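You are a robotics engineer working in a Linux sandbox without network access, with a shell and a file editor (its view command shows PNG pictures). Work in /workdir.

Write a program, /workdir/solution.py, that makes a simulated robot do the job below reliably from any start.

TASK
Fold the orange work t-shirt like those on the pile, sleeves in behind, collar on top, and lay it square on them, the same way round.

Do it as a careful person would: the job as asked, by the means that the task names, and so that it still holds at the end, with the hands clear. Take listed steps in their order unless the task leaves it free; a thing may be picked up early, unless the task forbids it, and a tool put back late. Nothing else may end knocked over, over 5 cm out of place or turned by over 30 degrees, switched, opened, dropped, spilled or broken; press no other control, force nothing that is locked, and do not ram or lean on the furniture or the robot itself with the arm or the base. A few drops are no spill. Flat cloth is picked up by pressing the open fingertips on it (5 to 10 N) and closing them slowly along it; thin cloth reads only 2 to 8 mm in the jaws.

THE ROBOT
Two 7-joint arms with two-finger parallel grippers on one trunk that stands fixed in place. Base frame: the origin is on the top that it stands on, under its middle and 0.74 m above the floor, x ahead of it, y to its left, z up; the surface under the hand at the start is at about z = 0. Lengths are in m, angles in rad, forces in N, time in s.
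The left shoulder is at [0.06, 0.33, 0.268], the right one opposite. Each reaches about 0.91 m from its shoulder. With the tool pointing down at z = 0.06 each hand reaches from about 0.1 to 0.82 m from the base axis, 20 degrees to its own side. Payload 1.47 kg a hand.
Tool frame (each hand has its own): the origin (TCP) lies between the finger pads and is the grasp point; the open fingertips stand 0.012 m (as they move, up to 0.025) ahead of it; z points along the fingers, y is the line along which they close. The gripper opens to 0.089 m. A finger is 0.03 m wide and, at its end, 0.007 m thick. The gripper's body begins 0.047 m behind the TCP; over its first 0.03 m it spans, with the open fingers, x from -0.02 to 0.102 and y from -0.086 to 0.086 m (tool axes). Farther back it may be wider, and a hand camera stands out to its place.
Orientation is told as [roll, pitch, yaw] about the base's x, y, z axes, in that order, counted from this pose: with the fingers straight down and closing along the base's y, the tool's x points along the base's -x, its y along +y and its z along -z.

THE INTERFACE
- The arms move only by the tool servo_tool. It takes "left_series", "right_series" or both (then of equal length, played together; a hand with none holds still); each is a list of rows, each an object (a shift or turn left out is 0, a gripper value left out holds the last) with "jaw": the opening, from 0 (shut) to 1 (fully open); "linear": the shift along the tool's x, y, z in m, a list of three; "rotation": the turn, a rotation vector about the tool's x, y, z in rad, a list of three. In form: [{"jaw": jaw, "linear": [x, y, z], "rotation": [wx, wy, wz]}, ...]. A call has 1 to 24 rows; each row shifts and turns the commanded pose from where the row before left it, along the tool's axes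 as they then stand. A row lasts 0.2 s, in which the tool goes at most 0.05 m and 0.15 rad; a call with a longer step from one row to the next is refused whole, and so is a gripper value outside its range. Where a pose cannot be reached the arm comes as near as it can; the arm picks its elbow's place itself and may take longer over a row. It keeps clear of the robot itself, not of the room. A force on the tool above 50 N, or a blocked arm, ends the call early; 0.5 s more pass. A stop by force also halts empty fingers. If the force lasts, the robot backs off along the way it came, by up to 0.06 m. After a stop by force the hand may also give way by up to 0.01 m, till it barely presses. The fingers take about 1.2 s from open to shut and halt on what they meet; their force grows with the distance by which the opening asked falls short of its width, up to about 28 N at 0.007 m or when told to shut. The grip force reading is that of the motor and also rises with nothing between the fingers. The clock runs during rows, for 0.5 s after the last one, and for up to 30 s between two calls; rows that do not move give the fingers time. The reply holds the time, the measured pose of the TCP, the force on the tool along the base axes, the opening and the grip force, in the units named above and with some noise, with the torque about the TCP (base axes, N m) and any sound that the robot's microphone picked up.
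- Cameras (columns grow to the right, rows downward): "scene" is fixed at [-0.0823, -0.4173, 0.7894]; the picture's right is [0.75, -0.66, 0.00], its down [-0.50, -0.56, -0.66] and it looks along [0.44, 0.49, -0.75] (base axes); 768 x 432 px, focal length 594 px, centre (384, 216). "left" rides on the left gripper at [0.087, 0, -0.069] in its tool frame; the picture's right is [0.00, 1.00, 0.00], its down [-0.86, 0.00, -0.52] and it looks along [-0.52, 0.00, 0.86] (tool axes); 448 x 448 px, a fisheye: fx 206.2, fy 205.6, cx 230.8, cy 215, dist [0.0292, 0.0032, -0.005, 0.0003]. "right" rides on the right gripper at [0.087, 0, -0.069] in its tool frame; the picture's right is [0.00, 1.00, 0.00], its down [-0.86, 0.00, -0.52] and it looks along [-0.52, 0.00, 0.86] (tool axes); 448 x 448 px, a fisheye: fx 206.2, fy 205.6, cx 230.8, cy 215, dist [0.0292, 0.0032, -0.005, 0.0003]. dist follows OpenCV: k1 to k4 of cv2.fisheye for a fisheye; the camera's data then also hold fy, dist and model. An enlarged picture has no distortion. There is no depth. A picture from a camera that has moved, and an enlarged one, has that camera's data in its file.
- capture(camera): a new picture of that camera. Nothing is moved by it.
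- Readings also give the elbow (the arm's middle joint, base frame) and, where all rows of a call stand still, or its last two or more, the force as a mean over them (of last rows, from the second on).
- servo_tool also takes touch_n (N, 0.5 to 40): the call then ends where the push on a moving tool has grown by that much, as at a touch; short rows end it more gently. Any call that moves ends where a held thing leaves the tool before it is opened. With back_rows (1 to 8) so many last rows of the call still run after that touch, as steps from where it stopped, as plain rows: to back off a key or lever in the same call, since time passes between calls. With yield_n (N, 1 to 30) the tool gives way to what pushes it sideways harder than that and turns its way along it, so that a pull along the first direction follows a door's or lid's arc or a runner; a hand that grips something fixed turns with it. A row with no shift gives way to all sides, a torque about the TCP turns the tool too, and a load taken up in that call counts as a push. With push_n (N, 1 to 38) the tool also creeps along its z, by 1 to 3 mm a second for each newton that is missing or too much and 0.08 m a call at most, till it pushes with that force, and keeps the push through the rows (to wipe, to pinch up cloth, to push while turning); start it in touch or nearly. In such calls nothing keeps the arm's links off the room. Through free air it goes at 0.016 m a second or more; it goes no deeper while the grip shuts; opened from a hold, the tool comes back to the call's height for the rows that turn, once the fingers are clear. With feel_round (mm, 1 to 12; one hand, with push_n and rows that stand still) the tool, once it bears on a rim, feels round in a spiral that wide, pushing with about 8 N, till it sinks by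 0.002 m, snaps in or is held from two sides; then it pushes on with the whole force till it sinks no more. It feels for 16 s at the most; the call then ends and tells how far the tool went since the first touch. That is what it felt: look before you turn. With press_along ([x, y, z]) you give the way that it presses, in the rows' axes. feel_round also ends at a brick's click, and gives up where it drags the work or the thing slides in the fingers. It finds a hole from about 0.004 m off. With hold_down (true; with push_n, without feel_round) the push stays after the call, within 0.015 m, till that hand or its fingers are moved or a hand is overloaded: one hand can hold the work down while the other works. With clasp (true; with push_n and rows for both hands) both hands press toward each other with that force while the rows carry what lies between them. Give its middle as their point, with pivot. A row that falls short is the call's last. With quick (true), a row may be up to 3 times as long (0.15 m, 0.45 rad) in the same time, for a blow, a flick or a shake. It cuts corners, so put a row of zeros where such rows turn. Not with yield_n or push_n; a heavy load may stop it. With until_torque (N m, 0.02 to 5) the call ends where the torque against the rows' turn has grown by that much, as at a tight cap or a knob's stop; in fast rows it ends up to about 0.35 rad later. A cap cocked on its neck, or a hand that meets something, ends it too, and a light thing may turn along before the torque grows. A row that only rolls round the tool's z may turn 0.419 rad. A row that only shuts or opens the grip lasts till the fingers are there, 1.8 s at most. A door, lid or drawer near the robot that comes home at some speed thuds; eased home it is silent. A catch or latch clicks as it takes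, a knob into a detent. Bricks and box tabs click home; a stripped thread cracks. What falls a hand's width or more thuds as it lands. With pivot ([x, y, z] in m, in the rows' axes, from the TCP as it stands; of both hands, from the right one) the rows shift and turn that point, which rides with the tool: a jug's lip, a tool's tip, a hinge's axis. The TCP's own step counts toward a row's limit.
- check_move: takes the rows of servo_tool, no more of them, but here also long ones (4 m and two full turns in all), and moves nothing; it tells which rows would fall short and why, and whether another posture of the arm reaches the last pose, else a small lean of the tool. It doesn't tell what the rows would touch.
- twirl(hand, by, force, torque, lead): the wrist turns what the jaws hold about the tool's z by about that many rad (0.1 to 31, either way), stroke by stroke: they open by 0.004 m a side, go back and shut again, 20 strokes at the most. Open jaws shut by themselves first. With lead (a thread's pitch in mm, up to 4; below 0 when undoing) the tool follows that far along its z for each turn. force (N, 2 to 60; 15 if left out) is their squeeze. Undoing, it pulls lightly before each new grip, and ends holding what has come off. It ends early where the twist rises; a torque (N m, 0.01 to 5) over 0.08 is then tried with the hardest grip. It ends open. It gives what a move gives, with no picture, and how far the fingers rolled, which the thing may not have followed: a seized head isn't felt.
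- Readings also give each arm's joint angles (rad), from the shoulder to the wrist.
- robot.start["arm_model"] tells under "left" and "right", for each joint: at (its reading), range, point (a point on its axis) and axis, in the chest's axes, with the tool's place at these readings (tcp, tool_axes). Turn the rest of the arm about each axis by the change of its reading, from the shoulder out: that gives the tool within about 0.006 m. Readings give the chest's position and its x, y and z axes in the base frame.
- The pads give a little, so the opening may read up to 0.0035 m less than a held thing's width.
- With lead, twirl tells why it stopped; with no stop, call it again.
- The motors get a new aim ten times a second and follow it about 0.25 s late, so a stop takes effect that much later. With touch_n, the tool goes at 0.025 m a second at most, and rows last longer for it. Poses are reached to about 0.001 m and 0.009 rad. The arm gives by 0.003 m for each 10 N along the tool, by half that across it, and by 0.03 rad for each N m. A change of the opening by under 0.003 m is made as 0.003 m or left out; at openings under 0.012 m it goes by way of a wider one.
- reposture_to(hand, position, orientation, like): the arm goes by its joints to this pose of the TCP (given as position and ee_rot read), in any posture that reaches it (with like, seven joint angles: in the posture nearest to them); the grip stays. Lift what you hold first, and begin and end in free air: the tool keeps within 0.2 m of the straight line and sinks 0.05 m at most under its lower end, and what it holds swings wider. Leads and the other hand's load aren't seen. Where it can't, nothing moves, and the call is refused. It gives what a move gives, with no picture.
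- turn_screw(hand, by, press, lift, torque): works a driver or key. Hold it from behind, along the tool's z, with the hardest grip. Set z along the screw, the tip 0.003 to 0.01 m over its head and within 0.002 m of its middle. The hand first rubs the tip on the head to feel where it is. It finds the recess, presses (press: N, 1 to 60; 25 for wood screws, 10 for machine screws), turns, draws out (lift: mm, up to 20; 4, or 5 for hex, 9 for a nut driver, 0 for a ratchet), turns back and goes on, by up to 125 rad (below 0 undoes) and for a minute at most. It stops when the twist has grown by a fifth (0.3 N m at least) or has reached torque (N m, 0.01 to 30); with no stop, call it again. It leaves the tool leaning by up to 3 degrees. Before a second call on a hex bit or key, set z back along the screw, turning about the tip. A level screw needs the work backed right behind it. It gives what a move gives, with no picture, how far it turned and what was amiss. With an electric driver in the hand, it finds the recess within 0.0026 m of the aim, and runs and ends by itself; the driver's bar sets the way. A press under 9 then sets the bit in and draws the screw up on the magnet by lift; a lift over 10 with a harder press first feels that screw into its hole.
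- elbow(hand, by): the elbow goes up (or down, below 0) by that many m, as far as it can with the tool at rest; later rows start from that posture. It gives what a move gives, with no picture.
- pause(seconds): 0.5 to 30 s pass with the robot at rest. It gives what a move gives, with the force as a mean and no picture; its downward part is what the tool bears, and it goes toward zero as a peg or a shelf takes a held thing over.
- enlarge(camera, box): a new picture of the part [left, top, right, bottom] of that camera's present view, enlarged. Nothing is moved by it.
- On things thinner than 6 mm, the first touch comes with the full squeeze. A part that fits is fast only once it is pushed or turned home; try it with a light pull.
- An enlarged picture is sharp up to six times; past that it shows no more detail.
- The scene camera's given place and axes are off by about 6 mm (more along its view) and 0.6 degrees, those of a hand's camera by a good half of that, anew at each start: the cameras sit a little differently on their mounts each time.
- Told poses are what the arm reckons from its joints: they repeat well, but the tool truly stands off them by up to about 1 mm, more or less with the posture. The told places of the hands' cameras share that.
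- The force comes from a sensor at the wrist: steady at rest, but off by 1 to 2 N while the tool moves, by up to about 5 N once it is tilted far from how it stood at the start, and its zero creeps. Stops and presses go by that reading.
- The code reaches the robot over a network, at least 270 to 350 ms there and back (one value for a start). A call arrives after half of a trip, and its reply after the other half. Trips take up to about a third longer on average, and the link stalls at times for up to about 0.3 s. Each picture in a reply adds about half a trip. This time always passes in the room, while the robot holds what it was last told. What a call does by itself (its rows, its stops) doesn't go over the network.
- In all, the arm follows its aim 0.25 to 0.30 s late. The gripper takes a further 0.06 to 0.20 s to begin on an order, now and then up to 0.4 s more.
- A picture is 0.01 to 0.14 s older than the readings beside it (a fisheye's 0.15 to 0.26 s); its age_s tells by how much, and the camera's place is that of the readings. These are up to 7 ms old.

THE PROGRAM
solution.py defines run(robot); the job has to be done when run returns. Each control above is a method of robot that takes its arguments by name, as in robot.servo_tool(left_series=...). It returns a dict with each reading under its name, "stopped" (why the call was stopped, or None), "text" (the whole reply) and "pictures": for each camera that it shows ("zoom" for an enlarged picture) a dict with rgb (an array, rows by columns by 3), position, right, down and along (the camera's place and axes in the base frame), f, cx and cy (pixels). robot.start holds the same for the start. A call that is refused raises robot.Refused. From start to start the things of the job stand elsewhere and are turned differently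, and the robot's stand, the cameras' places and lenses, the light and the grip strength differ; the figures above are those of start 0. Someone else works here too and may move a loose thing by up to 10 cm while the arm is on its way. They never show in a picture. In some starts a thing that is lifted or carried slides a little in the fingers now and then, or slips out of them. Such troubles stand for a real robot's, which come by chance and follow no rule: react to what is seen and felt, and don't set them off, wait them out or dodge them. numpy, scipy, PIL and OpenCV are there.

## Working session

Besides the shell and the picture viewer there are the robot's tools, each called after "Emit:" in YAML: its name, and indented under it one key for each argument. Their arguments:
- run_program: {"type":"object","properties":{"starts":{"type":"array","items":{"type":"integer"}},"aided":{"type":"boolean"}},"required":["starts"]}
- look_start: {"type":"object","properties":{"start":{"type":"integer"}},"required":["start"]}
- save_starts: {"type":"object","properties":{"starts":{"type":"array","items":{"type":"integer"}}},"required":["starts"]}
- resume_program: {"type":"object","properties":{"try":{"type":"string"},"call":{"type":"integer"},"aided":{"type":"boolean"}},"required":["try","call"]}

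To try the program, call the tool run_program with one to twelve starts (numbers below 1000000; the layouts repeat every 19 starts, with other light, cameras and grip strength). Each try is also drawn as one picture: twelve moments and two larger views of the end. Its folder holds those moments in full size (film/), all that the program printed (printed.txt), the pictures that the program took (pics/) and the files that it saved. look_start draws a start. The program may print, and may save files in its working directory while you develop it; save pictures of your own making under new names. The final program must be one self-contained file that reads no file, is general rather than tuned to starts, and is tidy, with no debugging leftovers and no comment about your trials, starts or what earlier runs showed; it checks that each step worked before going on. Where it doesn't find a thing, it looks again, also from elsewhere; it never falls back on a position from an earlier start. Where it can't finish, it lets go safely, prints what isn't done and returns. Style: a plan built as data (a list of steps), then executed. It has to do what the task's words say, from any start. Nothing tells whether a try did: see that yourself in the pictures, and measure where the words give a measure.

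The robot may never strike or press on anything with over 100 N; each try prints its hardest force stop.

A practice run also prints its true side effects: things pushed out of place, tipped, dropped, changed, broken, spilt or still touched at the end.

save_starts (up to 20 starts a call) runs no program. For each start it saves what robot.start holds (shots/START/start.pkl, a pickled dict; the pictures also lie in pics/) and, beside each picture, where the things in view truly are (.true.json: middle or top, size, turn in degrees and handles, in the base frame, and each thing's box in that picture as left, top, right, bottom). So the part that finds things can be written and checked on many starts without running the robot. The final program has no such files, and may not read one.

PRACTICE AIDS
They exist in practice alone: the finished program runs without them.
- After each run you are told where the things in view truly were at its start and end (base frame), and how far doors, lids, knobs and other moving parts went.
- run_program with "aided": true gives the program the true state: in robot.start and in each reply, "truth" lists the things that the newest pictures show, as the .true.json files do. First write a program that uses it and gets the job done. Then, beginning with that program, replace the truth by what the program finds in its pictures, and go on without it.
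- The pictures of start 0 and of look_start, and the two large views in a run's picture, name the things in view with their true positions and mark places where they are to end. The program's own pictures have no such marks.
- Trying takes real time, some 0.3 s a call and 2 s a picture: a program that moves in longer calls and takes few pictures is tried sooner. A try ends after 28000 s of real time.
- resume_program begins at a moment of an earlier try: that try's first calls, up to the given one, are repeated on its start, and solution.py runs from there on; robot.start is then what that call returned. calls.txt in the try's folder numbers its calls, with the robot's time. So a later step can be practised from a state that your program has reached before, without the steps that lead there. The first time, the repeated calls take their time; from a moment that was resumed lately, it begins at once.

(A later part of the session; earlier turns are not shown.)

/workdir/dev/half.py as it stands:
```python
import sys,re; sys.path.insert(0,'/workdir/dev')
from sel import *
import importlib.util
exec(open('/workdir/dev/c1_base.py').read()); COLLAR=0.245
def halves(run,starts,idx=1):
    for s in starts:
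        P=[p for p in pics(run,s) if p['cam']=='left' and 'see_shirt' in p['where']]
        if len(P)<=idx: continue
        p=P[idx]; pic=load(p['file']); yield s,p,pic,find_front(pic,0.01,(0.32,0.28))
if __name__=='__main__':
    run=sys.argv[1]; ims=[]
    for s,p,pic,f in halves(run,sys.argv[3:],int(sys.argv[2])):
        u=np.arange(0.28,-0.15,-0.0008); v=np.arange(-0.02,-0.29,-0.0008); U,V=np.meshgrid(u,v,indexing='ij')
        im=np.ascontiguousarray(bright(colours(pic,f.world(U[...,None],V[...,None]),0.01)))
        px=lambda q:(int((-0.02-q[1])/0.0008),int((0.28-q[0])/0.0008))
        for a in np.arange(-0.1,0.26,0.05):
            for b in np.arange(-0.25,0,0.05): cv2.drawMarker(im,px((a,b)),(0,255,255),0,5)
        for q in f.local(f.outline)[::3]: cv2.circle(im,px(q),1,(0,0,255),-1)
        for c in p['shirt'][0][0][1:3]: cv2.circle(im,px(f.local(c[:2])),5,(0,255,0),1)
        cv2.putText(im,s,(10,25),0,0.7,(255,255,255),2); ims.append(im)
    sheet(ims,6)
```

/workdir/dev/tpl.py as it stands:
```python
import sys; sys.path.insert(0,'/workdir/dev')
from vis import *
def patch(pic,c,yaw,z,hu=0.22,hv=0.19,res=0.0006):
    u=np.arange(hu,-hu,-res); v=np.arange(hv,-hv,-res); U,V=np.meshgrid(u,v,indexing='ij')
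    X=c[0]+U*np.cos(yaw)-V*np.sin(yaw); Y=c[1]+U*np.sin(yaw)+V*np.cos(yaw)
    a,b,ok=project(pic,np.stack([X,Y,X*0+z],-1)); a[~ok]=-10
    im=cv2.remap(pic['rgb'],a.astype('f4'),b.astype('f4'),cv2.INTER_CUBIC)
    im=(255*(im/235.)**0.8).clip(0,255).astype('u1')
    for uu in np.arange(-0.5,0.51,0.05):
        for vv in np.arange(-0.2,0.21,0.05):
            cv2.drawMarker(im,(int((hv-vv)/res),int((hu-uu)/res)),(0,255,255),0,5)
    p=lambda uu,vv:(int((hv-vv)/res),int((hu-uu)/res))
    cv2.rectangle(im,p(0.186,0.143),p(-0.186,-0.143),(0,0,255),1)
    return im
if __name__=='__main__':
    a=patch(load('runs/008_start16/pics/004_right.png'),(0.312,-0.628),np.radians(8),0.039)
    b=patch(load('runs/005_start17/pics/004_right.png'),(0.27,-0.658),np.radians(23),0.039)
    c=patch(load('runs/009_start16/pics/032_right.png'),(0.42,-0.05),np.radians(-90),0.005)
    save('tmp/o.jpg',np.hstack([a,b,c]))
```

```bash
cd /workdir; cat dev/c4_job.py
```

```text
# ---------------------------------------------------------------- the shirt and the pile

COLLAR = 0.245              # from the stripe to the top of the collar
SHIRT_LENGTH = 0.651        # both halves of the folded shirt together
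HEM_WIDTH, CUFF_WIDTH = 0.49, 0.15
PILE_HALF = (0.186, 0.143)
PILE_TOP = 0.039
PILE_STRIPE = -0.08         # from the pile's middle to its stripe
HEM_Y = 0.30                # where the hem lies when the shirt is folded in half
DOCK = Frame((0.375, -0.17), 0.04)      # where both hands reach the pile
FARTHEST = 0.65             # no part of a hand goes farther toward the wall
CAMERA_OUT = 0.155          # how far a pushing hand's camera stands out behind it

T = dict(cuff=0.18, side=0.152, flap=0.09, hem_inset=0.022, hem_gap=0.05, taut=0.004, hem_y=0.42, near=0.19, slant=0.05, far_z=0.47,
         width=0.278, give=0.024, arc=0.75, mode="collar", how="u", vn=0.025, inn=0.02, gapn=0.045, stretch=0.003, length=0.36, apex=0.2, back=0.015, pitch=0.0,
         spine_v=0.025, spine_in=0.018, spine_gap=0.045, land=(0.21, 0.33), end_z=0.03, top_gap=0.06, top_in=0.026)


@dataclass
class Grip:
    """A pinch at inset from a point on the cloth's edge. With all its plies caught, the opening reads least or more."""
    edge: np.ndarray
    inward: np.ndarray
    yaw: float
    inset: float = 0.016
    gap: float = 0.04
    seen: bool = True
    least: float = 0.0015
    again: float = 0.005

    def spot(self):
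        return self.edge + self.inset * self.inward

    def pose(self, hand, height):
        across = heading(self.yaw)
        return Pose(at(self.spot(), height), self.yaw, self.gap, (needed_lean(hand, at(self.spot(), 0.02)) @ across) * across)


class Job:
    """What the steps share."""

    def __init__(self, robot):
        self.arms = Arms(robot)
        self.shirt = None
        self.home = self.pile = None
        self.stripe_on_pile = Frame((PILE_STRIPE, 0), 0.0)
        self.stack_top = PILE_TOP - 0.003

    def search(self, hand, views, find, what):
        """Look from one view after another until find sees it."""
        for view in views:
            if view is not None:
                self.arms.move({hand: [view]})
            found = find(self.arms.look(hand))
            if found is not None:
                return found
        raise Trouble(f"{what} was not found")

    def see_shirt(self, near, height):
        views = [None] + [Pose((x, near[1] + dy, z), PI, WIDE) for x, dy, z in ((0.46, 0, 0.48), (0.42, -0.1, 0.48), (0.42, 0.1, 0.48))]
        self.shirt = self.search("left", views, lambda picture: find_front(picture, height, near), "the shirt's front")
        return self.shirt

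    def see_back(self, near):
        views = [None] + [Pose((x, near[1] + dy, 0.48), PI, WIDE) for x, dy in ((0.46, 0), (0.42, -0.1), (0.42, 0.1))]
        self.shirt = self.search("left", views, lambda picture: find_folded(picture, near), "the shirt")
        return self.shirt

    def see_stripe(self, near):
        """The front on top of the pile, seen from above a place near the pile's middle."""
        views = [Pose((min(near[0] + 0.08, 0.45) + dx, near[1] + dy, z), PI, WIDE)
                 for dx, dy, z in ((0, 0, 0.44), (-0.04, 0.1, 0.48), (-0.04, -0.1, 0.44))]
        return self.search("right", views, lambda picture: find_front(picture, self.stack_top, near, 0.28), "the pile")

    def see_pile(self, near):
        front, stripe = self.see_stripe(near), self.stripe_on_pile
        turned = Frame(front.origin, front.angle - stripe.angle)
        self.pile = Frame(turned.world(*-stripe.origin), turned.angle, front.outline)
        return self.pile

    def pinch(self, grips, by_way_of=None):
        """Hover, check the edges from close by, press, shut along the cloth and lift."""
        arms, hands = self.arms, list(grips)
        arms.move({hand: (by_way_of or {}).get(hand, []) + [grips[hand].pose(hand, z) for z in (0.14, 0.09)] for hand in hands})
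        for hand, grip in grips.items():
            if grip.seen:
                across_edge = Frame(grip.edge, angle_of(grip.inward))
                share = share_of_cloth(arms.look(hand), across_edge, (-0.025, 0.025), (-0.008, 0.008))
                if not 0.1 < share < 0.9:
                    raise Trouble("the shirt's edge is no longer where it was")
                grip.edge = grip.edge + (0.5 - share) * 0.05 * grip.inward
        for attempt in range(3):
            self.press_and_shut(grips)
            grips = {hand: grip for hand, grip in grips.items() if not grip.least < arms.width(hand) < 0.02}
            if not grips:
                break
            if attempt == 2 and not all(map(arms.grips_cloth, grips)):
                raise Trouble(f"the {min(grips)} hand caught no cloth")
            if attempt < 2:
                grips = {hand: replace(grip, gap=min(grip.gap + 0.01, 0.07), inset=grip.inset + grip.again) for hand, grip in grips.items()}
                arms.move({hand: [arms.pose[hand].moved((0, 0, -0.02)), arms.pose[hand].moved((0, 0, -0.02), opening=grip.gap), grip.pose(hand, 0.07)]
                           for hand, grip in grips.items()})
        arms.holding |= set(hands)

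    def press_and_shut(self, grips):
        arms = self.arms
        free = {hand: arms.push(hand) for hand in grips}
        down = {hand: grip.pose(hand, touch_height(grip.pose(hand, 0))) for hand, grip in grips.items()}
        arms.move({hand: [pose.moved((0, 0, z)) for z in (0.035, 0.018, 0.009, 0.004, 0)] for hand, pose in down.items()})
        ways = {}
        for hand, grip in grips.items():
            ease = np.clip(0.0003 * (arms.push(hand) - free[hand] - 9), -0.001, 0.005)
            ways[hand] = [down[hand].moved((0, 0, ease), opening=grip.gap * share) for share in (1, 0.75, 0.5, 0, 0)]
            ways[hand] += [ways[hand][-1].moved((0, 0, z)) for z in (0.002, 0.012, 0.03)]
        arms.move(ways)

    def carrier(self, stretch=0.0):
        """A function that gives both hands' poses for a place of their middle and a turn from now."""
        held = dict(self.arms.pose)
        middle = np.mean([held[hand].point[:2] for hand in HANDS], 0)

        def poses(*stations):
            ways = {}
            for hand, pose in held.items():
                arm = pose.point[:2] - middle
                length = np.linalg.norm(arm) + stretch
                ways[hand] = [Pose(at(np.add(xy, length * heading(angle_of(arm) + turn)), z), pose.yaw + turn) for xy, z, turn in stations]
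            return ways
        return middle, poses

    def shove(self, side, goal):
        """Steer the pile to goal with the open fingers against its side; side is the push's direction on it."""
        pile, arms = self.pile, self.arms
        way, turn = goal.origin - pile.origin, goal.angle - pile.angle
        length = np.linalg.norm(way)
        share = np.linspace(0, 1, int(np.ceil(length / 0.02)) + 1)
        swerve = np.clip(wrap(angle_of(way) - side - pile.angle - turn / 2, 0), -0.5 * length, 0.5 * length)
        yaws = pile.angle + side + turn * share + 6 * share * (1 - share) * swerve
        ahead = heading(yaws).T
        track = np.vstack([(0, 0), np.cumsum((ahead[1:] + ahead[:-1]) / 2 * length * share[1], 0)])
        track = pile.origin + track + share[:, None] * (way - track[-1])
        behind = PILE_HALF[round(side / QUARTER) % 2] + 0.016
        aside = np.clip(-0.016 * turn / length, -0.035, 0.035)
        if (track[0] - (behind + CAMERA_OUT) * ahead[0])[0] > FARTHEST:
            yaws -= PI

        def pose(n, clear=0.0, z=0.0165):
            return Pose(at(track[n] - (behind + clear) * ahead[n] + aside * left_of(ahead[n]), z), yaws[n], WIDE, 0.16 * ahead[n])

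        approach = Pose(at(np.clip(pose(0).point[:2], (0.3, -1), (0.45, 1)), 0.27), (arms.pose["right"].yaw + 2 * yaws[0]) / 3, WIDE)
        arms.move({"right": [approach, pose(0, 0.018, 0.14), pose(0, 0.018, 0.07)]})
        arms.move({"right": [pose(0, 0.018, 0.022)]}, touch_n=8)
        arms.move({"right": [pose(0, 0.016), pose(0, 0.006)] + [pose(n) for n in range(len(track))] + [pose(-1), pose(-1, 0.012), pose(-1, 0.025)]})
        leave = Pose(at(np.clip(pose(-1).point[:2], (0.3, -1), (0.45, 1)), 0.27), (2 * yaws[-1] + PI) / 3, WIDE)
        arms.move({"right": [pose(-1, 0.025, 0.14), leave]})
        self.see_pile(goal.origin)


# ---------------------------------------------------------------- the steps

def spread_out(job):
    """Take the shirt by one shoulder and by the hem below it, let it hang, and draw it out flat."""
    arms = job.arms
    views = [Pose((0.40, 0.0, 0.42), 3.0, WIDE), Pose((0.44, -0.1, 0.46), PI), Pose((0.42, 0.12, 0.46), 2.6)]
    arms.move({"left": views[:1], "right": [Pose((0.38, -0.52, 0.36), PI, WIDE)]})
    outline, cuff = job.search("left", [None] + views[1:], lambda picture: find_edge(picture, CUFF_WIDTH), "the sleeve")
    edge, inward = edge_at(outline, cuff, T["cuff"])
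    yaw = wrap(angle_of(inward), PI + 0.3, PI)
    views = [Pose((0.30, 0.17, 0.36), 2.6), Pose((0.30, 0.08, 0.42), 2.6), Pose((0.34, 0.2, 0.44), 2.3)]
    arms.move({"left": views[:1]})
    job.pinch({"right": Grip(edge, inward, yaw, inset=0.018)})
    arms.move({"right": [Pose((0.50, -0.19, 0.16), yaw - 0.4), Pose((0.55, -0.16, 0.34), 2.3)]}, step=0.04)

    outline, corner = job.search("left", [None] + views[1:], lambda picture: find_edge(picture, HEM_WIDTH), "the hem")
    flap = next((d for d in np.arange(0.10, 0.2, 0.01) if edge_at(outline, corner, -d)[0][1] > -0.17), 0.2)
    edge, inward = edge_at(outline, corner, -flap)
    job.pinch({"left": Grip(edge, inward, wrap(angle_of(inward), 2.7, PI))})

    dv = T["cuff"] - 0.18
    hem_y, shoulder_y = 0.42, -0.166 - 0.4 * dv
    height, higher = 0.68 - flap, flap - 0.036 - 0.92 * dv

    def both(x, z, lean=None):
        return {"left": [Pose((x, hem_y, z), QUARTER, lean=lean)], "right": [Pose((x, shoulder_y, z + higher), QUARTER, lean=lean)]}

    lifted, ahead, far = both(0.36, height + 0.01), both(0.50, height - 0.07), both(0.595, height - 0.16, (0.45, 0.0))
    arms.move({"left": [Pose((0.30, 0.17, 0.22), 2.0), Pose((0.34, hem_y - 0.07, 0.42), QUARTER)] + lifted["left"],
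               "right": [Pose((0.45, -0.18, 0.38), 1.9), Pose((0.36, shoulder_y, 0.5), QUARTER)] + lifted["right"]})
    arms.move({"left": ahead["left"] + far["left"] + [Pose((0.141 + flap, hem_y, 0.032), QUARTER)],
               "right": ahead["right"] + far["right"] + [Pose((0.167 + 0.92 * dv, shoulder_y, 0.032), QUARTER)]}, step=0.035)
    arms.let_go(HANDS, {"left": [Pose((0.45, 0.25, 0.30), 2.3), Pose((0.44, 0.04, 0.44), PI)],
                        "right": [Pose((0.22, -0.24, 0.16), QUARTER)]})
    job.see_shirt((0.38, 0.02), 0.005)


def collar_tips(shirt, middle):
    """Where in the outline the collar's right and left tip are."""
    points = shirt.local(shirt.outline)
    return [np.argmax(np.where(np.abs(points[:, 1] - middle - v) < 0.06, points[:, 0], -1)) for v in (-0.075, 0.075)]


def turn_over(job):
    """Hang the shirt from its far fold line and draw it out face down, with that side folded onto its back."""
    arms, shirt = job.arms, job.shirt
    hem = shirt.span(0, 0.15)[0]
    side = np.clip(shirt.span(1, hem + 0.04)[1] - T["flap"], 0.13, 0.18)
    neck = shirt.local(shirt.outline[collar_tips(shirt, 0)])[:, 1].mean()
    shoulder = shirt.span(0, neck + T["side"])[1]
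    yaw = wrap(shirt.angle + PI, QUARTER)
    job.pinch({"left": Grip(shirt.world(hem, side), shirt.u, yaw, T["hem_inset"], T["hem_gap"], least=0.0031),
               "right": Grip(shirt.world(shoulder, neck + T["side"]), -shirt.u, yaw, least=0.0026)},
              {"left": [Pose((0.46, 0.3, 0.3), 2.2)], "right": [Pose((0.36, -0.22, 0.2), QUARTER)]})
    turn = QUARTER - T["slant"] - angle_of(arms.pose["left"].point - arms.pose["right"].point)
    middle, poses = job.carrier(T["taut"])
    y = T["hem_y"] - (shoulder - hem) / 2
    arms.move(poses(((0.40, middle[1]), 0.2, turn), ((0.33, y), 0.42, turn), ((0.36, y), 0.58, turn)))
    far = leaning(poses(((0.60, y), T["far_z"], turn)), (0.4, 0))
    ahead, down = poses(((0.52, y), 0.54, turn)), poses(((T["near"], y), 0.03, turn))
    arms.move({hand: ahead[hand] + far[hand] + down[hand] for hand in HANDS}, step=0.035)
    arms.let_go(HANDS, {"left": [Pose((0.42, 0.25, 0.30), 2.3), Pose((0.44, y - 0.03, 0.44), PI)],
                        "right": [Pose((0.32, -0.42, 0.25), 2.0)]})
    job.see_back((0.40, y))


def leaning(ways, lean):
    return {hand: [replace(pose, lean=needed_lean(hand, pose.point) + lean) for pose in way] for hand, way in ways.items()}


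def fold_far_side(job):
    """Take the far side by the hem and the sleeve, and lay it onto the back."""
    arms, shirt = job.arms, job.shirt
    points = shirt.local(shirt.outline)
    along = {"left": shirt.span(0, 0.33)[0] + 0.024, "right": points[np.argmax(points @ (0.5, 1)), 0] - 0.025}
    yaw = wrap(shirt.angle + PI, QUARTER)
    edges = {hand: shirt.world(u, shirt.span(1, u)[1]) for hand, u in along.items()}
    job.pinch({hand: Grip(edge, -shirt.v, yaw, max(0.016, edge[0] - 0.575), least=0.0026) for hand, edge in edges.items()},
              {"left": [Pose((0.46, 0.3, 0.3), 2.2)], "right": [Pose((0.42, -0.22, 0.22), QUARTER)]})
    T["peek"](job)
    ways = {}
    for hand in HANDS:
        u, v = shirt.local(arms.pose[hand].point[:2])
        u += 0.002 if hand == "right" else -0.002
        end = 2 * T["width"] - v + T["give"]
        top = 0.025 + T["arc"] * (v - 0.02 - T["width"])
        ways[hand] = [Pose(at(shirt.world(u, v + share * (end - v)), z), yaw) for share, z in ((0.4, top), (0.6, top), (0.9, 0.05), (1, 0.038))]
    arms.move(ways, step=0.02)
    T["peek"](job)
    y = shirt.origin[1]
    arms.let_go(HANDS, {"left": [Pose((0.42, 0.25, 0.30), 2.3), Pose((0.42, y, 0.44), PI)], "right": [Pose((0.32, -0.42, 0.25), 2.3)]})
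    job.see_back((0.34, y))


def breadth(shirt, *along):
    return np.mean([shirt.span(1, u) for u in along], 0)


def fold_collar(job):
    """Take the face-down shirt by its shoulders and bring the collar half over the hem half."""
    arms, shirt = job.arms, job.shirt
    collar = shirt.local(shirt.outline)[:, 0].max()
    near, far = breadth(shirt, collar - 0.07, collar - 0.09)
    if T["how"] == "u":
        yaw = wrap(shirt.angle + 3 * QUARTER, PI)
        grips = {hand: Grip(shirt.world(shirt.span(0, v)[1], v), -shirt.u, yaw, T["inn"], T["gapn"], seen=False, least=0.0024, again=0.003)
                 for hand, v in (("left", far - T["vn"]), ("right", near + T["vn"]))}
    else:
        yaw = wrap(shirt.angle + PI, QUARTER)
        grips = {hand: Grip(shirt.world(shirt.span(0, v + way * 0.02)[1] - 0.022, v), way * shirt.v, yaw + PI * (way > 0), T["inn"], T["gapn"], seen=False, least=0.0024, again=0.003)
                 for hand, v, way in (("left", far, -1), ("right", near, 1))}
    job.pinch(grips, {"left": [Pose((0.48, 0.05, 0.26), yaw)], "right": [Pose((0.26, -0.34, 0.22), grips["right"].yaw)]})
    T["peek"](job)
    hem = np.mean([shirt.span(0, v)[0] for v in (0.12, 0.14, 0.16)])
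    drag = max(0.0, shirt.world(hem, 0.14)[1] - HEM_Y)
    middle, poses = job.carrier(T["stretch"])
    u, v = shirt.local(middle)
    start, end = u + drag, hem + drag - (2 * T["length"] - SHIRT_LENGTH) + (collar - u)

    def stations(*shares):
        ways = poses(*[(shirt.world(start + share * (end - start), v), z, 0) for share, z, _ in shares])
        return {hand: [replace(pose, lean=needed_lean(hand, pose.point) + swing * T["pitch"] * shirt.u) for pose, (_, _, swing) in zip(way, shares)]
                for hand, way in ways.items()}

    if drag > 0.01:
        arms.move(stations((0, 0.055, 0)), step=0.03)
    arms.move(stations((0.12, 0.09, 0), (0.42, T["apex"], 0), (0.6, T["apex"], 0), (0.93, 0.075, 1), (1, 0.045, 1), (1 - T["back"], 0.04, 1)), step=0.035)
    T["peek"](job)
    arms.let_go(HANDS, {"left": [Pose((0.48, 0.3, 0.26), PI), Pose((0.42, 0.17, 0.44), PI)],
                        "right": [Pose((0.24, 0.0, 0.22), grips["right"].yaw), Pose((0.42, -0.25, 0.3), PI)]})
    job.see_back((0.34, 0.17))


def fold_hem(job):
    """Bring the hem half over the back."""
    arms, shirt = job.arms, job.shirt
    collar = shirt.local(shirt.outline)[:, 0].max()
    hem = np.mean([shirt.span(0, v)[0] for v in (0.12, 0.14, 0.16)])
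    near, far = breadth(shirt, hem + 0.04, hem + 0.06)
    yaw = wrap(shirt.angle + 3 * QUARTER, PI)
    grips = {hand: Grip(shirt.world(shirt.span(0, v)[0], v), shirt.u, yaw, T["inn"], T["gapn"], seen=False, least=0.0024, again=0.003)
             for hand, v in (("left", far - T["vn"]), ("right", near + T["vn"]))}
    job.pinch(grips, {"left": [Pose((0.50, 0.3, 0.26), yaw)], "right": [Pose((0.24, 0.0, 0.22), yaw)]})
    T["peek"](job)
    middle, poses = job.carrier(T["stretch"])
    start, v = shirt.local(middle)
    end = 2 * (collar - T["length"]) - start - T["give"]
    arms.move(poses(*[(shirt.world(start + share * (end - start), v), z, 0) for share, z in ((0.12, 0.09), (0.42, T["apex"] - 0.02), (0.6, T["apex"] - 0.02), (0.93, 0.075), (1, 0.045))]), step=0.035)
    T["peek"](job)
    arms.let_go(HANDS, {"left": [Pose((0.48, -0.1, 0.26), PI), Pose((0.42, -0.08, 0.42), PI)], "right": [Pose((0.28, -0.45, 0.25), PI)]})
    shirt = job.see_back((0.34, -0.15))
    v = breadth(shirt, -0.1, 0).mean()
    job.pinch({"left": Grip(shirt.world(shirt.span(0, v)[0], v), shirt.u, wrap(shirt.angle + 3 * QUARTER, PI), 0.018, 0.045, least=0.0026)})
    held = arms.pose["left"]
    way = -shirt.u * (0.01 - shirt.outline[:, 1].min())
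    arms.move({"left": [held.moved(at(way, -0.012), lean=None), held.moved(at(way, -0.025), lean=None)]}, step=0.035)
    arms.let_go(["left"], {"left": [Pose((0.42, 0.17, 0.44), PI)]})
    job.see_back((0.34, 0.17))


def fold_in_half(job):
    (fold_collar if T["mode"] == "collar" else fold_hem)(job)


def fetch_pile(job):
    """Slide the pile out from beside the right arm's foot, and then along to the dock."""
    job.see_pile(job.see_pile((0.26, -0.62) if job.pile is None else job.pile.origin).origin)
    job.home = job.home or job.pile
    for _ in range(4):
        pile = job.pile
        if DOCK.origin[1] - pile.origin[1] < 0.03:
            return
        if pile.origin[0] < 0.335:
            angle = np.clip(0, pile.angle - 0.2, pile.angle + 0.2)
            way = heading((pile.angle + angle) / 2)
            job.shove(0, Frame(pile.origin + (0.365 - pile.origin[0]) / way[0] * way, angle))
        else:
            job.shove(QUARTER, DOCK)
    raise Trouble("the pile does not slide as it should")


def fold_onto_pile(job):
    """Hang the folded shirt from one end and draw it onto the pile."""
    arms, pile = job.arms, job.pile
    shirt = job.see_back(job.shirt.world(0, 0.14))
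    points = shirt.local(shirt.outline)
    spine = T["mode"] == "collar"
    top, bottom = points[:, 0].max(), points[:, 0].min()
    near, far = breadth(shirt, top - 0.05 - 0.03 * (not spine), top - 0.1)
    yaw = wrap(shirt.angle + 3 * QUARTER, PI)
    inset, gap = (T["spine_in"], T["spine_gap"]) if spine else (T["top_in"], T["top_gap"])
    grips = {hand: Grip(shirt.world(shirt.span(0, v)[1], v), -shirt.u, yaw, inset, gap, seen=False, least=0.004 if spine else 0.006, again=0.003)
             for hand, v in (("left", near + T["spine_v"]), ("right", far - T["spine_v"]))}
    job.pinch(grips, {"left": [Pose((0.24, 0.15, 0.3), yaw)], "right": [Pose((0.48, -0.1, 0.26), yaw)]})
    T["peek"](job)
    turn = wrap(pile.angle + PI - shirt.angle, -QUARTER)
    middle, poses = job.carrier(0.003)
    u, v = shirt.local(middle) - ((top + bottom) / 2, breadth(shirt, -0.1, 0, 0.1).mean())
    way = -1 if spine else 1

    def over(along, height):
        return pile.world(along, -v), PILE_TOP + height, turn

    arms.move(poses((middle + (0, 0.04), 0.14, 0), (middle + (0.02, 0.12), 0.33, 0), (middle + (0.04, 0.1), 0.45, 0)), step=0.04)
    T["peek"](job, "scene", "left", "right")
    if spine:
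        arms.move(poses(over(0.1, 0.41)), step=0.04)
        ways = leaning(poses(over(T["land"][0], 0.39), over(*T["land"])), (0.3, 0))
    else:
        arms.move(poses(over(-0.1, 0.39)), step=0.04)
        ways = poses(over(-0.18, 0.37), over(-0.19, 0.32))
    arms.move(ways, step=0.03)
    T["peek"](job, "scene")
    arms.move(poses(over(way * (u - gap / 2 + 0.004), T["end_z"])), step=0.03)
    T["peek"](job, "left", "right")
    arms.let_go(HANDS, {"left": [Pose((0.40, 0.1, 0.3), 2.3), Pose((0.42, 0.3, 0.36), PI)], "right": [Pose((0.36, -0.3, 0.27), 2.3)]})
    job.stack_top = PILE_TOP + 0.014
    front = job.see_stripe(pile.origin)
    job.stripe_on_pile = Frame(pile.local(front.origin), front.angle - pile.angle)
    job.pile = Frame(pile.origin, pile.angle, front.outline)


def return_pile(job):
    """Slide the pile back past the right arm's foot, and then to the place where it stood."""
    home = job.home
    for _ in range(6):
        pile = job.pile
        ahead, aside = pile.local(home.origin)
        if aside < -0.1:
            out = max(0.0, (0.29 - home.origin[0]) / home.u[0])
            job.shove(3 * QUARTER, Frame(home.world(out, 0), min(home.angle, 0.12)))
        elif ahead < -0.012:
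            job.shove(PI, home)
        elif aside > 0.015:
            job.shove(QUARTER, home)
        elif ahead > 0.015:
            job.shove(0, home)
        elif np.hypot(ahead, aside) < 0.035:
            return
        else:
            job.shove(3 * QUARTER, home)
    raise Trouble("the pile does not slide as it should")


PLAN = [
    ("spread the shirt out", spread_out),
    ("turn it over and fold one side in", turn_over),
    ("fold the other side in", fold_far_side),
    ("fold it in half", fold_in_half),
    ("slide the pile over", fetch_pile),
    ("fold the sides in, onto the pile", fold_onto_pile),
    ("slide the pile back", return_pile),
]


def run(robot):
    job = Job(robot)
    for name, step in PLAN:
        try:
            step(job)
        except Trouble as trouble:
            print(f"Not done: {name} ({trouble})")
            return
```

```bash
cd /workdir; cat dev/dbg.py dev/v24.py; cat dev/mock5.py; cat dev/sel.py
```

```text
# ================= practice wrapper (not part of the final program)
import time, inspect
LOG = open("log.txt", "w")
def log(*a): print(*a, file=LOG); LOG.flush()
def r3(a): return np.round(np.asarray(a, float), 3).tolist()
class Spy:
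    def __init__(s, robot): s.robot, s.start, s.Refused, s.t = robot, robot.start, robot.Refused, time.time(); s.n = {}
    def where(s):
        fs = [f for f in inspect.stack()[2:] if f.function not in ("play", "move", "look", "run", "_run", "<lambda>", "search")]
        return "/".join("%s:%d" % (f.function, f.lineno) for f in fs[:2] if "solution" in f.filename or True)
    def servo_tool(s, **k):
        r = s.robot.servo_tool(**k)
        log("==", s.where(), "t=%.1f real %.0f" % (r["time"], time.time() - s.t), ("STOPPED " + r["stopped"]) if r["stopped"] else "")
        for h in HANDS:
            if h + "_series" in k: log("   ", h[0], r[h + "_position"], "F", r[h + "_force"], "M", r[h + "_wrist_torque"], "w", r[h + "_width"], r[h + "_grip_force"], "q", np.round(r[h + "_joint angles"], 2).tolist())
        for l in r["text"].split("\n"):
            if "short" in l or "sound" in l: log("NOTE", l)
        return r
    def capture(s, camera):
        r = s.robot.capture(camera=camera); s.n[camera] = s.n.get(camera, -1) + 1
        T_ = r.get("truth", [])
        log("PIC", camera, s.n[camera], s.where(), "|", [(t["centre"], t["yaw"] + 90) for t in T_ if "folded" in t["name"]], "|", [(t["own_corners"], t["neck"], t["top_z"]) for t in T_ if "own_corners" in t])
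        return r
    def __getattr__(s, n): return getattr(s.robot, n)
def _wrap(name):
    f = getattr(Job, name)
    def g(self, *a, **k):
        r = f(self, *a, **k); L = r.local(r.outline)
        log("SEEN", name, r3(r.origin), "%.1f deg" % np.degrees(r.angle), "box", r3(L.min(0)), r3(L.max(0))); return r
    setattr(Job, name, g)
_wrap("see_shirt"); _wrap("see_pile"); _wrap("see_back")
_pinch = Job.pinch
def _p(self, grips, *a, **k):
    e = {h: g.edge.copy() for h, g in grips.items()}
    try: return _pinch(self, grips, *a, **k)
    finally: log("PINCH", {h: (r3(g.spot()), "fix %.3f" % ((g.edge - e[h]) @ g.inward), self.shirt and r3(self.shirt.local(g.spot()))) for h, g in grips.items()})
Job.pinch = _p
def _peek(job, *cams):
    for c in cams or ("left", "right"): job.arms.robot.capture(camera=c)
T["peek"] = _peek
_run = run
def run(robot):
    k = np.array(list(robot.start["left_position"][:2]) + list(robot.start["right_position"][:2]))
    v = KEYS[min(KEYS, key=lambda q: np.abs(k - q).sum())]
    T.update(VARIANTS[v % len(VARIANTS)]); print("variant", v, VARIANTS[v % len(VARIANTS)])
    _run(Spy(robot))
def side_views(job):
    p = job.pile
    job.arms.move({"right": [Pose((0.38, -0.4, 0.25), PI, WIDE), Pose(at(p.world(-0.03, -0.26), 0.11), PI, WIDE, (0, 0.5))],
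                   "left": [Pose((0.38, 0.2, 0.25), PI, WIDE), Pose(at(p.world(-0.03, 0.26), 0.11), PI, WIDE, (0, -0.5))]})
    _peek(job)
    job.arms.move({"right": [Pose((0.38, -0.4, 0.25), PI, WIDE), Pose((0.38, -0.2, 0.32), PI, WIDE)], "left": [Pose((0.42, 0.3, 0.36), PI)]})
PLAN.insert([n for n, s in enumerate(PLAN) if s[1] is fold_onto_pile][0] + 1, ("side views", side_views))
PLAN.pop()
H = dict(mode="hem", hem_y=0.33, near=0.195, slant=0.03)
VARIANTS = [
 dict(),
 dict(how="v"),
 dict(**H),
 dict(inn=0.016, gapn=0.04, vn=0.035, arc=0.55),
 dict(how="v", pitch=0.5, inn=0.016, gapn=0.04, far_z=0.49),
 dict(top_gap=0.07, top_in=0.031, length=0.35, **H),
 dict(inn=0.024, gapn=0.055, vn=0.02, apex=0.14, far_z=0.49, spine_v=0.035),
 dict(how="v", pitch=0.3, apex=0.15, land=(0.2, 0.36), arc=0.95),
 dict(top_gap=0.06, length=0.34, vn=0.04, **H),
 dict(hem_y=0.36, vn=0.02, spine_v=0.018, arc=0.95),
 dict(apex=0.26, stretch=0.006, near=0.205, far_z=0.455),
 dict(top_gap=0.075, top_in=0.033, length=0.355, **H),
]
# geometry-only mock: stage 1 from a recorded run, later views synthetic
import sys; sys.path.insert(0,'/workdir/dev')
from mock4 import *
if __name__=='__main__':
    run,n='020',5; out={}
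    for v in sys.argv[1:] or ['0']:
        m=M4(n,[]); m.q={}; m.names={}
        for p in sel.pics(run,n): m.q.setdefault((p['cam'],kind([p['where']])),[]).append(p['file'])
        sol=solution(); sol.KEYS={(0,0,0,0):int(v)}; sol.share_of_cloth=lambda *a,**k:0.5; T=sol.T
        def folded(pic,near):
            st=[f.function for f in inspect.stack()]; a=-np.pi/2-T['slant']; F=sol.Frame((T['near'],T['hem_y']-0.31),a)
            if 'turn_over' in st: return poly(sol,F.origin,a,[(-0.31,0),(0.335,0),(0.36,0.07),(0.34,0.14),(0.36,0.21),(0.27,0.42),(0.09,0.42),(0.09,0.385),(-0.31,0.385)])
            if 'fold_far_side' in st: return poly(sol,F.origin,a,[(-0.31,0),(0.335,0),(0.36,0.07),(0.34,0.14),(0.36,0.21),(0.335,0.28),(-0.31,0.28)])
            P=[(-0.18,0),(0.155,0),(0.18,0.07),(0.16,0.14),(0.18,0.21),(0.155,0.28),(-0.18,0.28)]
            if T['mode']=='collar': return poly(sol,F.world((F.origin[1]-0.19),0),a,[(-u,v) for u,v in P[::-1]])
            return poly(sol,F.world(0.18 if near[1]<0 else F.origin[1]-0.19,0),a,P)
        sol.find_folded=folded
        sol.Arms.width=lambda s,h:0.009
        sp=sol.Job.see_pile
        def see_pile(s,near):
            sp(s,(0.3,-0.6)) if s.pile is None else None
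            s.pile=sol.Frame(near if s.home else (0.307,-0.7),0.0); s.pile.outline=np.zeros((3,2)); return s.pile
        sol.Job.see_pile=see_pile; sol.Job.see_stripe=lambda s,near:poly(sol,near,0,[(0,0),(1,0),(1,1)])
        sol.run(m); print('calls',m.calls,'time',m.t); reach2(m); out[v]=(m.trace,m.names)
    pickle.dump(out,open('/workdir/tmp/traces.pkl','wb'))
import sys, glob, re; sys.path.insert(0,'/workdir/dev')
from vis import *
from tpl import patch
def pics(run,s):
    d='/workdir/runs/%s_start%s/'%(run,s); out=[]
    fs={c:sorted(glob.glob(d+'pics/*_%s.png'%c))[1:] for c in ('left','right','scene')}
    for l in open(d+'log.txt'):
        if l.startswith('PIC'):
            h,p,t=l.split('|'); _,c,n,w=h.split()
            if int(n)<len(fs[c]): out.append(dict(cam=c,file=fs[c][int(n)],where=w,pile=eval(p),shirt=eval(t)))
    return out
def sheet(ims,cols):
    H=max(i.shape[0] for i in ims); W=max(i.shape[1] for i in ims)
    ims=[np.pad(i,((0,H-i.shape[0]),(0,W-i.shape[1]),(0,0))) for i in ims]
    while len(ims)%cols: ims.append(ims[0]*0)
    save('/workdir/tmp/o.jpg',np.vstack([np.hstack(ims[i:i+cols]) for i in range(0,len(ims),cols)]))
def bright(im): return np.clip(255*(im/max(np.percentile(im,97),120)*0.9)**0.9,0,255).astype('u1')
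if __name__=='__main__':
    # sel.py mode run cols cam pattern index starts...   mode: raw | pile | top:x0,x1,y0,y1,res
    mode,run,cols,cam,pat,idx=sys.argv[1:7]; ims=[]
    for s in sys.argv[7:]:
        P=[p for p in pics(run,s) if p['cam'] in cam.split(',') and re.search(pat,p['where'])]
        for i in eval(idx+','):
            if not -len(P)<=i<len(P): continue
            p=P[i]; pic=load(p['file'])
            if mode=='raw': im=pic['rgb']
            elif mode=='pile':
                if not p['pile']: continue
                c,a=max(p['pile'],key=lambda t:t[0][2]); im=patch(pic,c,np.radians(a),0.05,0.26,0.21,0.0011)
            else:
                x0,x1,y0,y1,res=eval(mode[4:]); im=grid(ortho(pic,0.005,x0,x1,y0,y1,res),x1,y1,res)
            im=np.ascontiguousarray(bright(im))
            cv2.putText(im,'%s:%s'%(s,p['file'].split('/')[-1][:-4]),(30,30),0,0.6,(255,255,255),2); ims.append(im)
    sheet(ims,int(cols))
```

```bash
cd /workdir; python3 dev/sel.py top:0.1,0.68,-0.42,0.5,0.0016 024 3 left see_back 1,2 3 7 4; cp tmp/o.jpg tmp/a.jpg; python3 dev/view.py stacks 024; cp tmp/o.jpg tmp/b.jpg; cat runs/024_start3/log.txt | cut -c1-230 | tail -90
```

```text
    r [0.232, 0.322, 0.0387] F [1.3, 0.5, 1.5] M [-0.06, -0.02, 0.04] w 0.0027 24.1 q [1.23, 0.94, 0.13, 1.19, -0.13, 1.02, 1.4]
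PIC left 11 _peek:805/fold_collar:629 | [] | [([[0.316, 0.313, 0.012], [0.449, 0.297, 0.004], [0.442, 0.202, 0.01], [0.211, 0.169, 0.001]], [0.36, 0.294, 0.034], 0.048)]
PIC right 6 _peek:805/fold_collar:629 | [] | [([[0.316, 0.313, 0.012], [0.449, 0.297, 0.004], [0.442, 0.202, 0.01], [0.211, 0.169, 0.001]], [0.36, 0.294, 0.034], 0.048)]
== let_go:341/fold_collar:630 t=138.1 real 1861 
    l [0.4193, 0.1708, 0.4404] F [-0.4, -0.2, 0.5] M [0.02, -0.07, 0.0] w 0.0399 0.1 q [-0.09, -0.25, 0.41, 1.66, 0.1, 1.7, 0.33]
    r [0.4198, -0.2502, 0.2994] F [0.0, 0.2, 0.0] M [-0.03, 0.0, 0.0] w 0.0396 0.1 q [0.75, -0.42, -0.44, 2.2, -0.18, 1.33, 0.39]
PIC left 12 see_back:409/g:794 | [] | [([[0.319, 0.31, 0.014], [0.446, 0.292, 0.01], [0.441, 0.2, 0.01], [0.212, 0.169, 0.001]], [0.36, 0.348, 0.002], 0.04)]
SEEN see_back [0.214, 0.196] -93.4 deg box [-0.181, -0.003] [0.18, 0.31]
== see_stripe:416/see_pile:419 t=141.2 real 1865 
    r [0.3408, -0.6189, 0.4409] F [0.2, 0.6, -0.1] M [-0.09, 0.01, 0.0] w 0.0888 0.0 q [0.66, -0.52, -1.0, 1.6, -0.44, 1.82, -0.39]
PIC right 7 see_stripe:416/see_pile:419 | [([0.208, -0.585, 0.029], -5.0)] | [([[0.319, 0.31, 0.014], [0.446, 0.292, 0.01], [0.441, 0.2, 0.01], [0.212, 0.169, 0.001]], [0.36, 0.348, 0.002], 0.04)]
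SEEN see_pile [0.21, -0.583] -4.4 deg box [-0.169, -0.135] [0.177, 0.136]
== see_stripe:416/see_pile:419 t=143.0 real 1869 
    r [0.2911, -0.5827, 0.4399] F [0.0, -0.1, 0.1] M [0.01, 0.0, 0.0] w 0.0888 0.0 q [0.48, -0.7, -0.75, 1.78, -0.48, 1.87, -0.3]
PIC right 8 see_stripe:416/see_pile:419 | [([0.208, -0.585, 0.029], -5.0), ([0.213, -0.588, 0.009], -7.0)] | [([[0.319, 0.31, 0.014], [0.446, 0.292, 0.01], [0.441, 0.2, 0.01], [0.212, 0.169, 0.001]], [0.36, 0.348, 0.002], 0.04)]
SEEN see_pile [0.209, -0.583] -4.4 deg box [-0.17, -0.135] [0.176, 0.138]
== shove:494/fetch_pile:677 t=147.0 real 1873 
    r [0.2996, -0.576, 0.2923] F [-0.2, 0.4, -0.5] M [-0.05, -0.05, 0.0] w 0.0888 0.1 q [-0.04, -0.58, -0.6, 2.28, -0.32, 1.36, 1.36]
== shove:494/fetch_pile:677 t=150.4 real 1876 
    r [-0.0091, -0.5744, 0.0701] F [-0.2, 0.3, 0.0] M [-0.06, -0.04, -0.02] w 0.0888 0.1 q [-0.94, -0.87, -1.23, 2.89, -0.86, 0.92, 1.87]
== shove:495/fetch_pile:677 t=153.1 real 1879 
    r [-0.0094, -0.576, 0.0219] F [0.0, 0.7, 0.1] M [-0.11, -0.01, -0.02] w 0.0888 0.1 q [-0.76, -0.7, -1.51, 2.89, -1.0, 0.68, 1.91]
== shove:496/fetch_pile:677 t=156.8 real 1884 
    r [0.1404, -0.5974, 0.017] F [0.1, 0.6, -0.1] M [-0.08, 0.0, -0.02] w 0.0888 0.0 q [-0.11, -0.49, -1.56, 2.89, -0.9, 0.43, 2.34]
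== shove:498/fetch_pile:677 t=160.1 real 1887 
    r [0.3019, -0.5961, 0.27] F [0.1, 0.0, -0.1] M [0.0, 0.0, 0.0] w 0.0888 0.0 q [0.23, -0.66, -0.84, 2.28, -0.49, 1.36, 1.71]
== see_stripe:416/see_pile:419 t=163.9 real 1891 
    r [0.4462, -0.5874, 0.4397] F [0.0, 0.4, -0.2] M [-0.06, -0.01, -0.01] w 0.0888 0.1 q [1.31, -0.54, -1.35, 1.37, -0.55, 1.86, -0.18]
PIC right 9 see_stripe:416/see_pile:419 | [([0.37, -0.583, 0.029], 2.0), ([0.376, -0.578, 0.009], -1.0)] | [([[0.319, 0.31, 0.014], [0.446, 0.292, 0.01], [0.441, 0.2, 0.01], [0.212, 0.169, 0.001]], [0.36, 0.348, 0.002], 0.04)]
SEEN see_pile [0.372, -0.578] 2.6 deg box [-0.17, -0.137] [0.175, 0.135]
== shove:494/fetch_pile:679 t=167.9 real 1895 
    r [0.3824, -0.7549, 0.0705] F [0.1, -0.1, 0.6] M [-0.02, -0.02, 0.01] w 0.0888 0.1 q [1.32, -0.85, -2.06, 1.78, -0.7, 1.14, 1.02]
== shove:495/fetch_pile:679 t=170.6 real 1898 
    r [0.3825, -0.7551, 0.0223] F [0.2, -0.1, 0.0] M [0.0, 0.03, 0.0] w 0.0888 0.0 q [1.36, -0.93, -2.14, 1.79, -0.77, 1.06, 1.05]
== shove:496/fetch_pile:679 t=174.4 real 1906 
    r [0.3686, -0.5227, 0.0166] F [0.5, -0.4, 0.1] M [-0.04, 0.05, 0.04] w 0.0888 0.2 q [1.18, -0.61, -1.9, 2.51, -0.76, 0.68, 1.51]
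== shove:496/fetch_pile:679 t=177.9 real 1912 
    r [0.3828, -0.3544, 0.0162] F [-0.3, 0.3, -0.1] M [-0.05, -0.05, -0.01] w 0.0888 0.0 q [1.44, -0.5, -1.77, 2.7, -0.73, 0.51, 1.85]
== shove:498/fetch_pile:679 t=180.3 real 1914 
    r [0.3807, -0.3285, 0.2698] F [0.0, 0.8, 0.1] M [-0.11, 0.0, -0.01] w 0.0888 0.2 q [1.05, -0.83, -0.77, 2.38, -0.55, 1.44, 1.56]
== see_stripe:416/see_pile:419 t=182.7 real 1917 
    r [0.4486, -0.1696, 0.4387] F [0.2, 0.1, -0.2] M [-0.03, 0.02, 0.0] w 0.0888 0.0 q [1.74, -0.34, -1.05, 1.56, -0.3, 1.75, 0.65]
PIC right 10 see_stripe:416/see_pile:419 | [([0.365, -0.174, 0.029], 4.0), ([0.369, -0.168, 0.009], 3.0)] | [([[0.319, 0.31, 0.014], [0.446, 0.292, 0.01], [0.441, 0.2, 0.01], [0.212, 0.169, 0.001]], [0.36, 0.348, 0.002], 0.04)]
SEEN see_pile [0.366, -0.17] 4.5 deg box [-0.17, -0.136] [0.175, 0.136]
PIC left 13 see_back:409/g:794 | [([0.365, -0.174, 0.029], 4.0), ([0.369, -0.168, 0.009], 3.0)] | [([[0.319, 0.31, 0.014], [0.446, 0.292, 0.01], [0.441, 0.2, 0.01], [0.212, 0.169, 0.001]], [0.36, 0.348, 0.002], 0.04)]
SEEN see_back [0.214, 0.195] -93.6 deg box [-0.182, -0.003] [0.179, 0.31]
== pinch:427/_p:801 t=187.3 real 1923 
    l [0.2301, 0.0341, 0.0902] F [-0.3, -0.3, 0.6] M [0.04, -0.06, 0.0] w 0.0447 0.1 q [-0.06, -0.4, 1.16, 2.66, 0.56, 0.74, 0.57]
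    r [0.484, 0.0216, 0.0883] F [-0.1, 0.2, 0.4] M [-0.03, -0.02, 0.0] w 0.0453 0.0 q [1.49, 0.66, -0.93, 1.85, 0.64, 0.96, 0.33]
== press_and_shut:452/pinch:436 t=190.2 real 1947 
    l [0.2325, 0.0336, 0.0253] F [0.6, 2.8, 9.2] M [0.26, -0.22, 0.0] w 0.0477 4.0 q [-0.72, -0.19, 1.84, 2.7, 0.43, 0.43, 0.68]
    r [0.4857, 0.0256, 0.0287] F [-1.6, 4.0, 11.1] M [0.25, 0.09, 0.03] w 0.0465 3.4 q [1.41, 0.75, -0.81, 1.86, 0.74, 0.84, 0.27]
== press_and_shut:458/pinch:436 t=194.8 real 2047 
    l [0.2304, 0.0337, 0.0535] F [-0.4, -0.5, 0.2] M [0.1, -0.1, 0.0] w 0.0063 19.3 q [-0.22, -0.22, 1.33, 2.69, 0.41, 0.55, 0.69]
    r [0.4838, 0.0214, 0.0526] F [0.0, 0.5, -0.3] M [-0.02, 0.03, -0.02] w 0.0072 16.8 q [1.45, 0.72, -0.87, 1.86, 0.69, 0.9, 0.3]
PINCH {'left': ([0.23, 0.034], 'fix 0.000', [0.16, 0.027]), 'right': ([0.486, 0.021], 'fix 0.000', [0.157, 0.283])}
PIC left 14 _peek:805/fold_onto_pile:696 | [([0.365, -0.174, 0.029], 4.0), ([0.369, -0.168, 0.009], 3.0)] | [([[0.312, 0.301, 0.01], [0.449, 0.283, 0.009], [0.443, 0.19, 0.009], [0.21, 0.157, 0.001]], [0.35, 0.334, 0.002], 0.053)]
PIC right 11 _peek:805/fold_onto_pile:696 | [([0.365, -0.174, 0.029], 4.0), ([0.369, -0.168, 0.009], 3.0)] | [([[0.312, 0.301, 0.01], [0.449, 0.283, 0.009], [0.443, 0.19, 0.009], [0.21, 0.157, 0.001]], [0.35, 0.334, 0.002], 0.053)
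== fold_onto_pile:705/<module>:74 t=199.1 real 2169 
    l [0.2671, 0.1346, 0.45] F [1.0, -0.7, -0.4] M [0.1, -0.13, 0.0] w 0.0063 19.2 q [0.07, -0.62, 0.39, 1.89, 0.23, 1.84, 0.39]
    r [0.5254, 0.1218, 0.4474] F [-2.0, 0.8, -0.8] M [-0.14, 0.01, -0.06] w 0.0072 16.9 q [1.44, 0.5, -1.05, 1.12, 0.54, 1.33, 0.58]
PIC scene 0 _peek:805/fold_onto_pile:706 | [] | [([[0.34, 0.134, 0.124], [0.528, 0.132, 0.135], [0.525, 0.121, 0.202], [0.26, 0.141, 0.232]], [0.395, 0.152, 0.104], 0.448)]
PIC left 15 _peek:805/fold_onto_pile:706 | [] | [([[0.34, 0.138, 0.124], [0.528, 0.135, 0.135], [0.525, 0.123, 0.202], [0.26, 0.142, 0.232]], [0.395, 0.159, 0.104], 0.448)]
PIC right 12 _peek:805/fold_onto_pile:706 | [] | [([[0.34, 0.137, 0.124], [0.528, 0.133, 0.135], [0.525, 0.122, 0.202], [0.26, 0.142, 0.232]], [0.395, 0.157, 0.104], 0.448)]
== fold_onto_pile:708/<module>:74 t=203.5 real 2260 
    l [0.4545, -0.0324, 0.4494] F [-0.7, -1.4, -0.4] M [0.14, -0.1, 0.07] w 0.0063 18.7 q [0.3, 0.22, 0.56, 1.19, -0.13, 1.64, -0.68]
    r [0.476, -0.2923, 0.4479] F [0.4, 0.5, -0.7] M [-0.02, 0.04, 0.04] w 0.0072 17.0 q [1.46, -0.36, -1.06, 1.53, -0.32, 1.78, 1.86]
== fold_onto_pile:713/<module>:74 t=205.6 real 2305 
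    l [0.5636, -0.0235, 0.3699] F [-0.2, -1.4, -0.1] M [0.11, 0.07, 0.05] w 0.0063 18.7 q [0.24, 0.19, 0.49, 1.57, -0.34, 1.04, -0.67]
    r [0.5867, -0.2838, 0.3685] F [-0.4, 1.0, -0.5] M [-0.09, -0.02, -0.02] w 0.0072 16.6 q [1.55, -0.3, -1.27, 1.79, -0.4, 1.16, 1.85]
PIC scene 1 _peek:805/fold_onto_pile:714 | [([0.365, -0.174, 0.029], 4.0), ([0.369, -0.168, 0.009], 3.0)] | [([[0.579, -0.092, 0.044], [0.582, -0.246, 0.056], [0.576, -0.228, 0.093], [0.588, -0.017, 0.149]], [0.599, -0.134, 0.023]
== fold_onto_pile:715/<module>:74 t=210.1 real 2417 
    l [0.2159, -0.052, 0.0725] F [3.3, -0.4, 6.2] M [-0.01, -0.27, 0.06] w 0.0063 18.8 q [0.47, 0.11, 0.71, 2.45, -0.14, 0.6, -0.2]
    r [0.2428, -0.313, 0.0744] F [6.9, 0.5, 13.5] M [0.13, -0.27, -0.05] w 0.0075 18.3 q [0.87, -0.89, -0.95, 2.99, -0.73, 1.15, 2.15]
PIC left 16 _peek:805/fold_onto_pile:716 | [([0.365, -0.174, 0.029], 4.0), ([0.369, -0.168, 0.009], 3.0)] | [([[0.504, -0.115, 0.057], [0.509, -0.267, 0.05], [0.473, -0.25, 0.045], [0.411, -0.043, 0.049]], [0.545, -0.156, 0.04], 0
PIC right 13 _peek:805/fold_onto_pile:716 | [([0.365, -0.174, 0.029], 4.0), ([0.369, -0.168, 0.009], 3.0)] | [([[0.504, -0.115, 0.057], [0.509, -0.267, 0.05], [0.473, -0.25, 0.045], [0.411, -0.043, 0.049]], [0.545, -0.156, 0.04], 
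== let_go:341/fold_onto_pile:717 t=217.9 real 2545 
    l [0.4197, 0.2993, 0.3604] F [-0.4, -0.2, 0.4] M [0.03, -0.06, 0.0] w 0.0405 0.0 q [-0.11, -0.39, 0.15, 2.04, 0.06, 1.49, 0.03]
    r [0.3594, -0.3003, 0.2689] F [0.0, 0.3, 0.0] M [-0.05, -0.02, 0.0] w 0.0399 0.1 q [1.22, -0.97, -0.78, 2.42, -0.62, 1.54, 1.58]
== see_stripe:416/fold_onto_pile:719 t=220.1 real 2549 
    r [0.4445, -0.1696, 0.4394] F [0.0, 0.4, 0.4] M [-0.06, -0.02, -0.01] w 0.0888 0.1 q [1.94, -0.5, -1.08, 1.56, -0.45, 1.82, 0.79]
PIC right 14 see_stripe:416/fold_onto_pile:719 | [([0.365, -0.174, 0.029], 4.0), ([0.369, -0.168, 0.009], 3.0)] | [([[0.505, -0.115, 0.057], [0.509, -0.267, 0.05], [0.474, -0.25, 0.045], [0.412, -0.043, 0.049]], [0.545, -0.156, 0.
== side_views:815/<module>:74 t=224.8 real 2556 
    l [0.3168, 0.0873, 0.1102] F [-0.3, -0.1, 0.8] M [0.09, -0.05, 0.02] w 0.0888 0.1 q [0.38, -0.31, 0.27, 2.8, 1.02, 0.56, -0.22]
    r [0.3564, -0.4316, 0.1095] F [0.1, -0.1, 0.0] M [0.02, 0.02, 0.01] w 0.0888 0.0 q [0.98, -1.64, -1.41, 2.47, -1.02, 1.56, 0.34]
PIC left 17 _peek:805/side_views:817 | [([0.365, -0.174, 0.029], 4.0), ([0.369, -0.168, 0.009], 3.0)] | [([[0.505, -0.115, 0.057], [0.509, -0.267, 0.05], [0.474, -0.25, 0.045], [0.412, -0.043, 0.049]], [0.545, -0.156, 0.04], 0.073
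PIC right 15 _peek:805/side_views:817 | [([0.365, -0.174, 0.029], 4.0), ([0.369, -0.168, 0.009], 3.0)] | [([[0.505, -0.115, 0.057], [0.509, -0.267, 0.05], [0.474, -0.25, 0.045], [0.412, -0.043, 0.049]], [0.545, -0.156, 0.04], 0.07
== side_views:818/<module>:74 t=229.9 real 2565 
    l [0.4196, 0.3005, 0.3607] F [-0.4, -0.1, 0.3] M [0.02, -0.07, 0.01] w 0.0888 0.1 q [-0.07, -0.4, 0.12, 2.05, 0.04, 1.49, 0.04]
    r [0.3783, -0.2001, 0.319] F [0.0, 0.5, -0.1] M [-0.07, -0.01, -0.01] w 0.0888 0.1 q [1.64, -0.85, -0.83, 2.18, -0.59, 1.61, 0.98]
```

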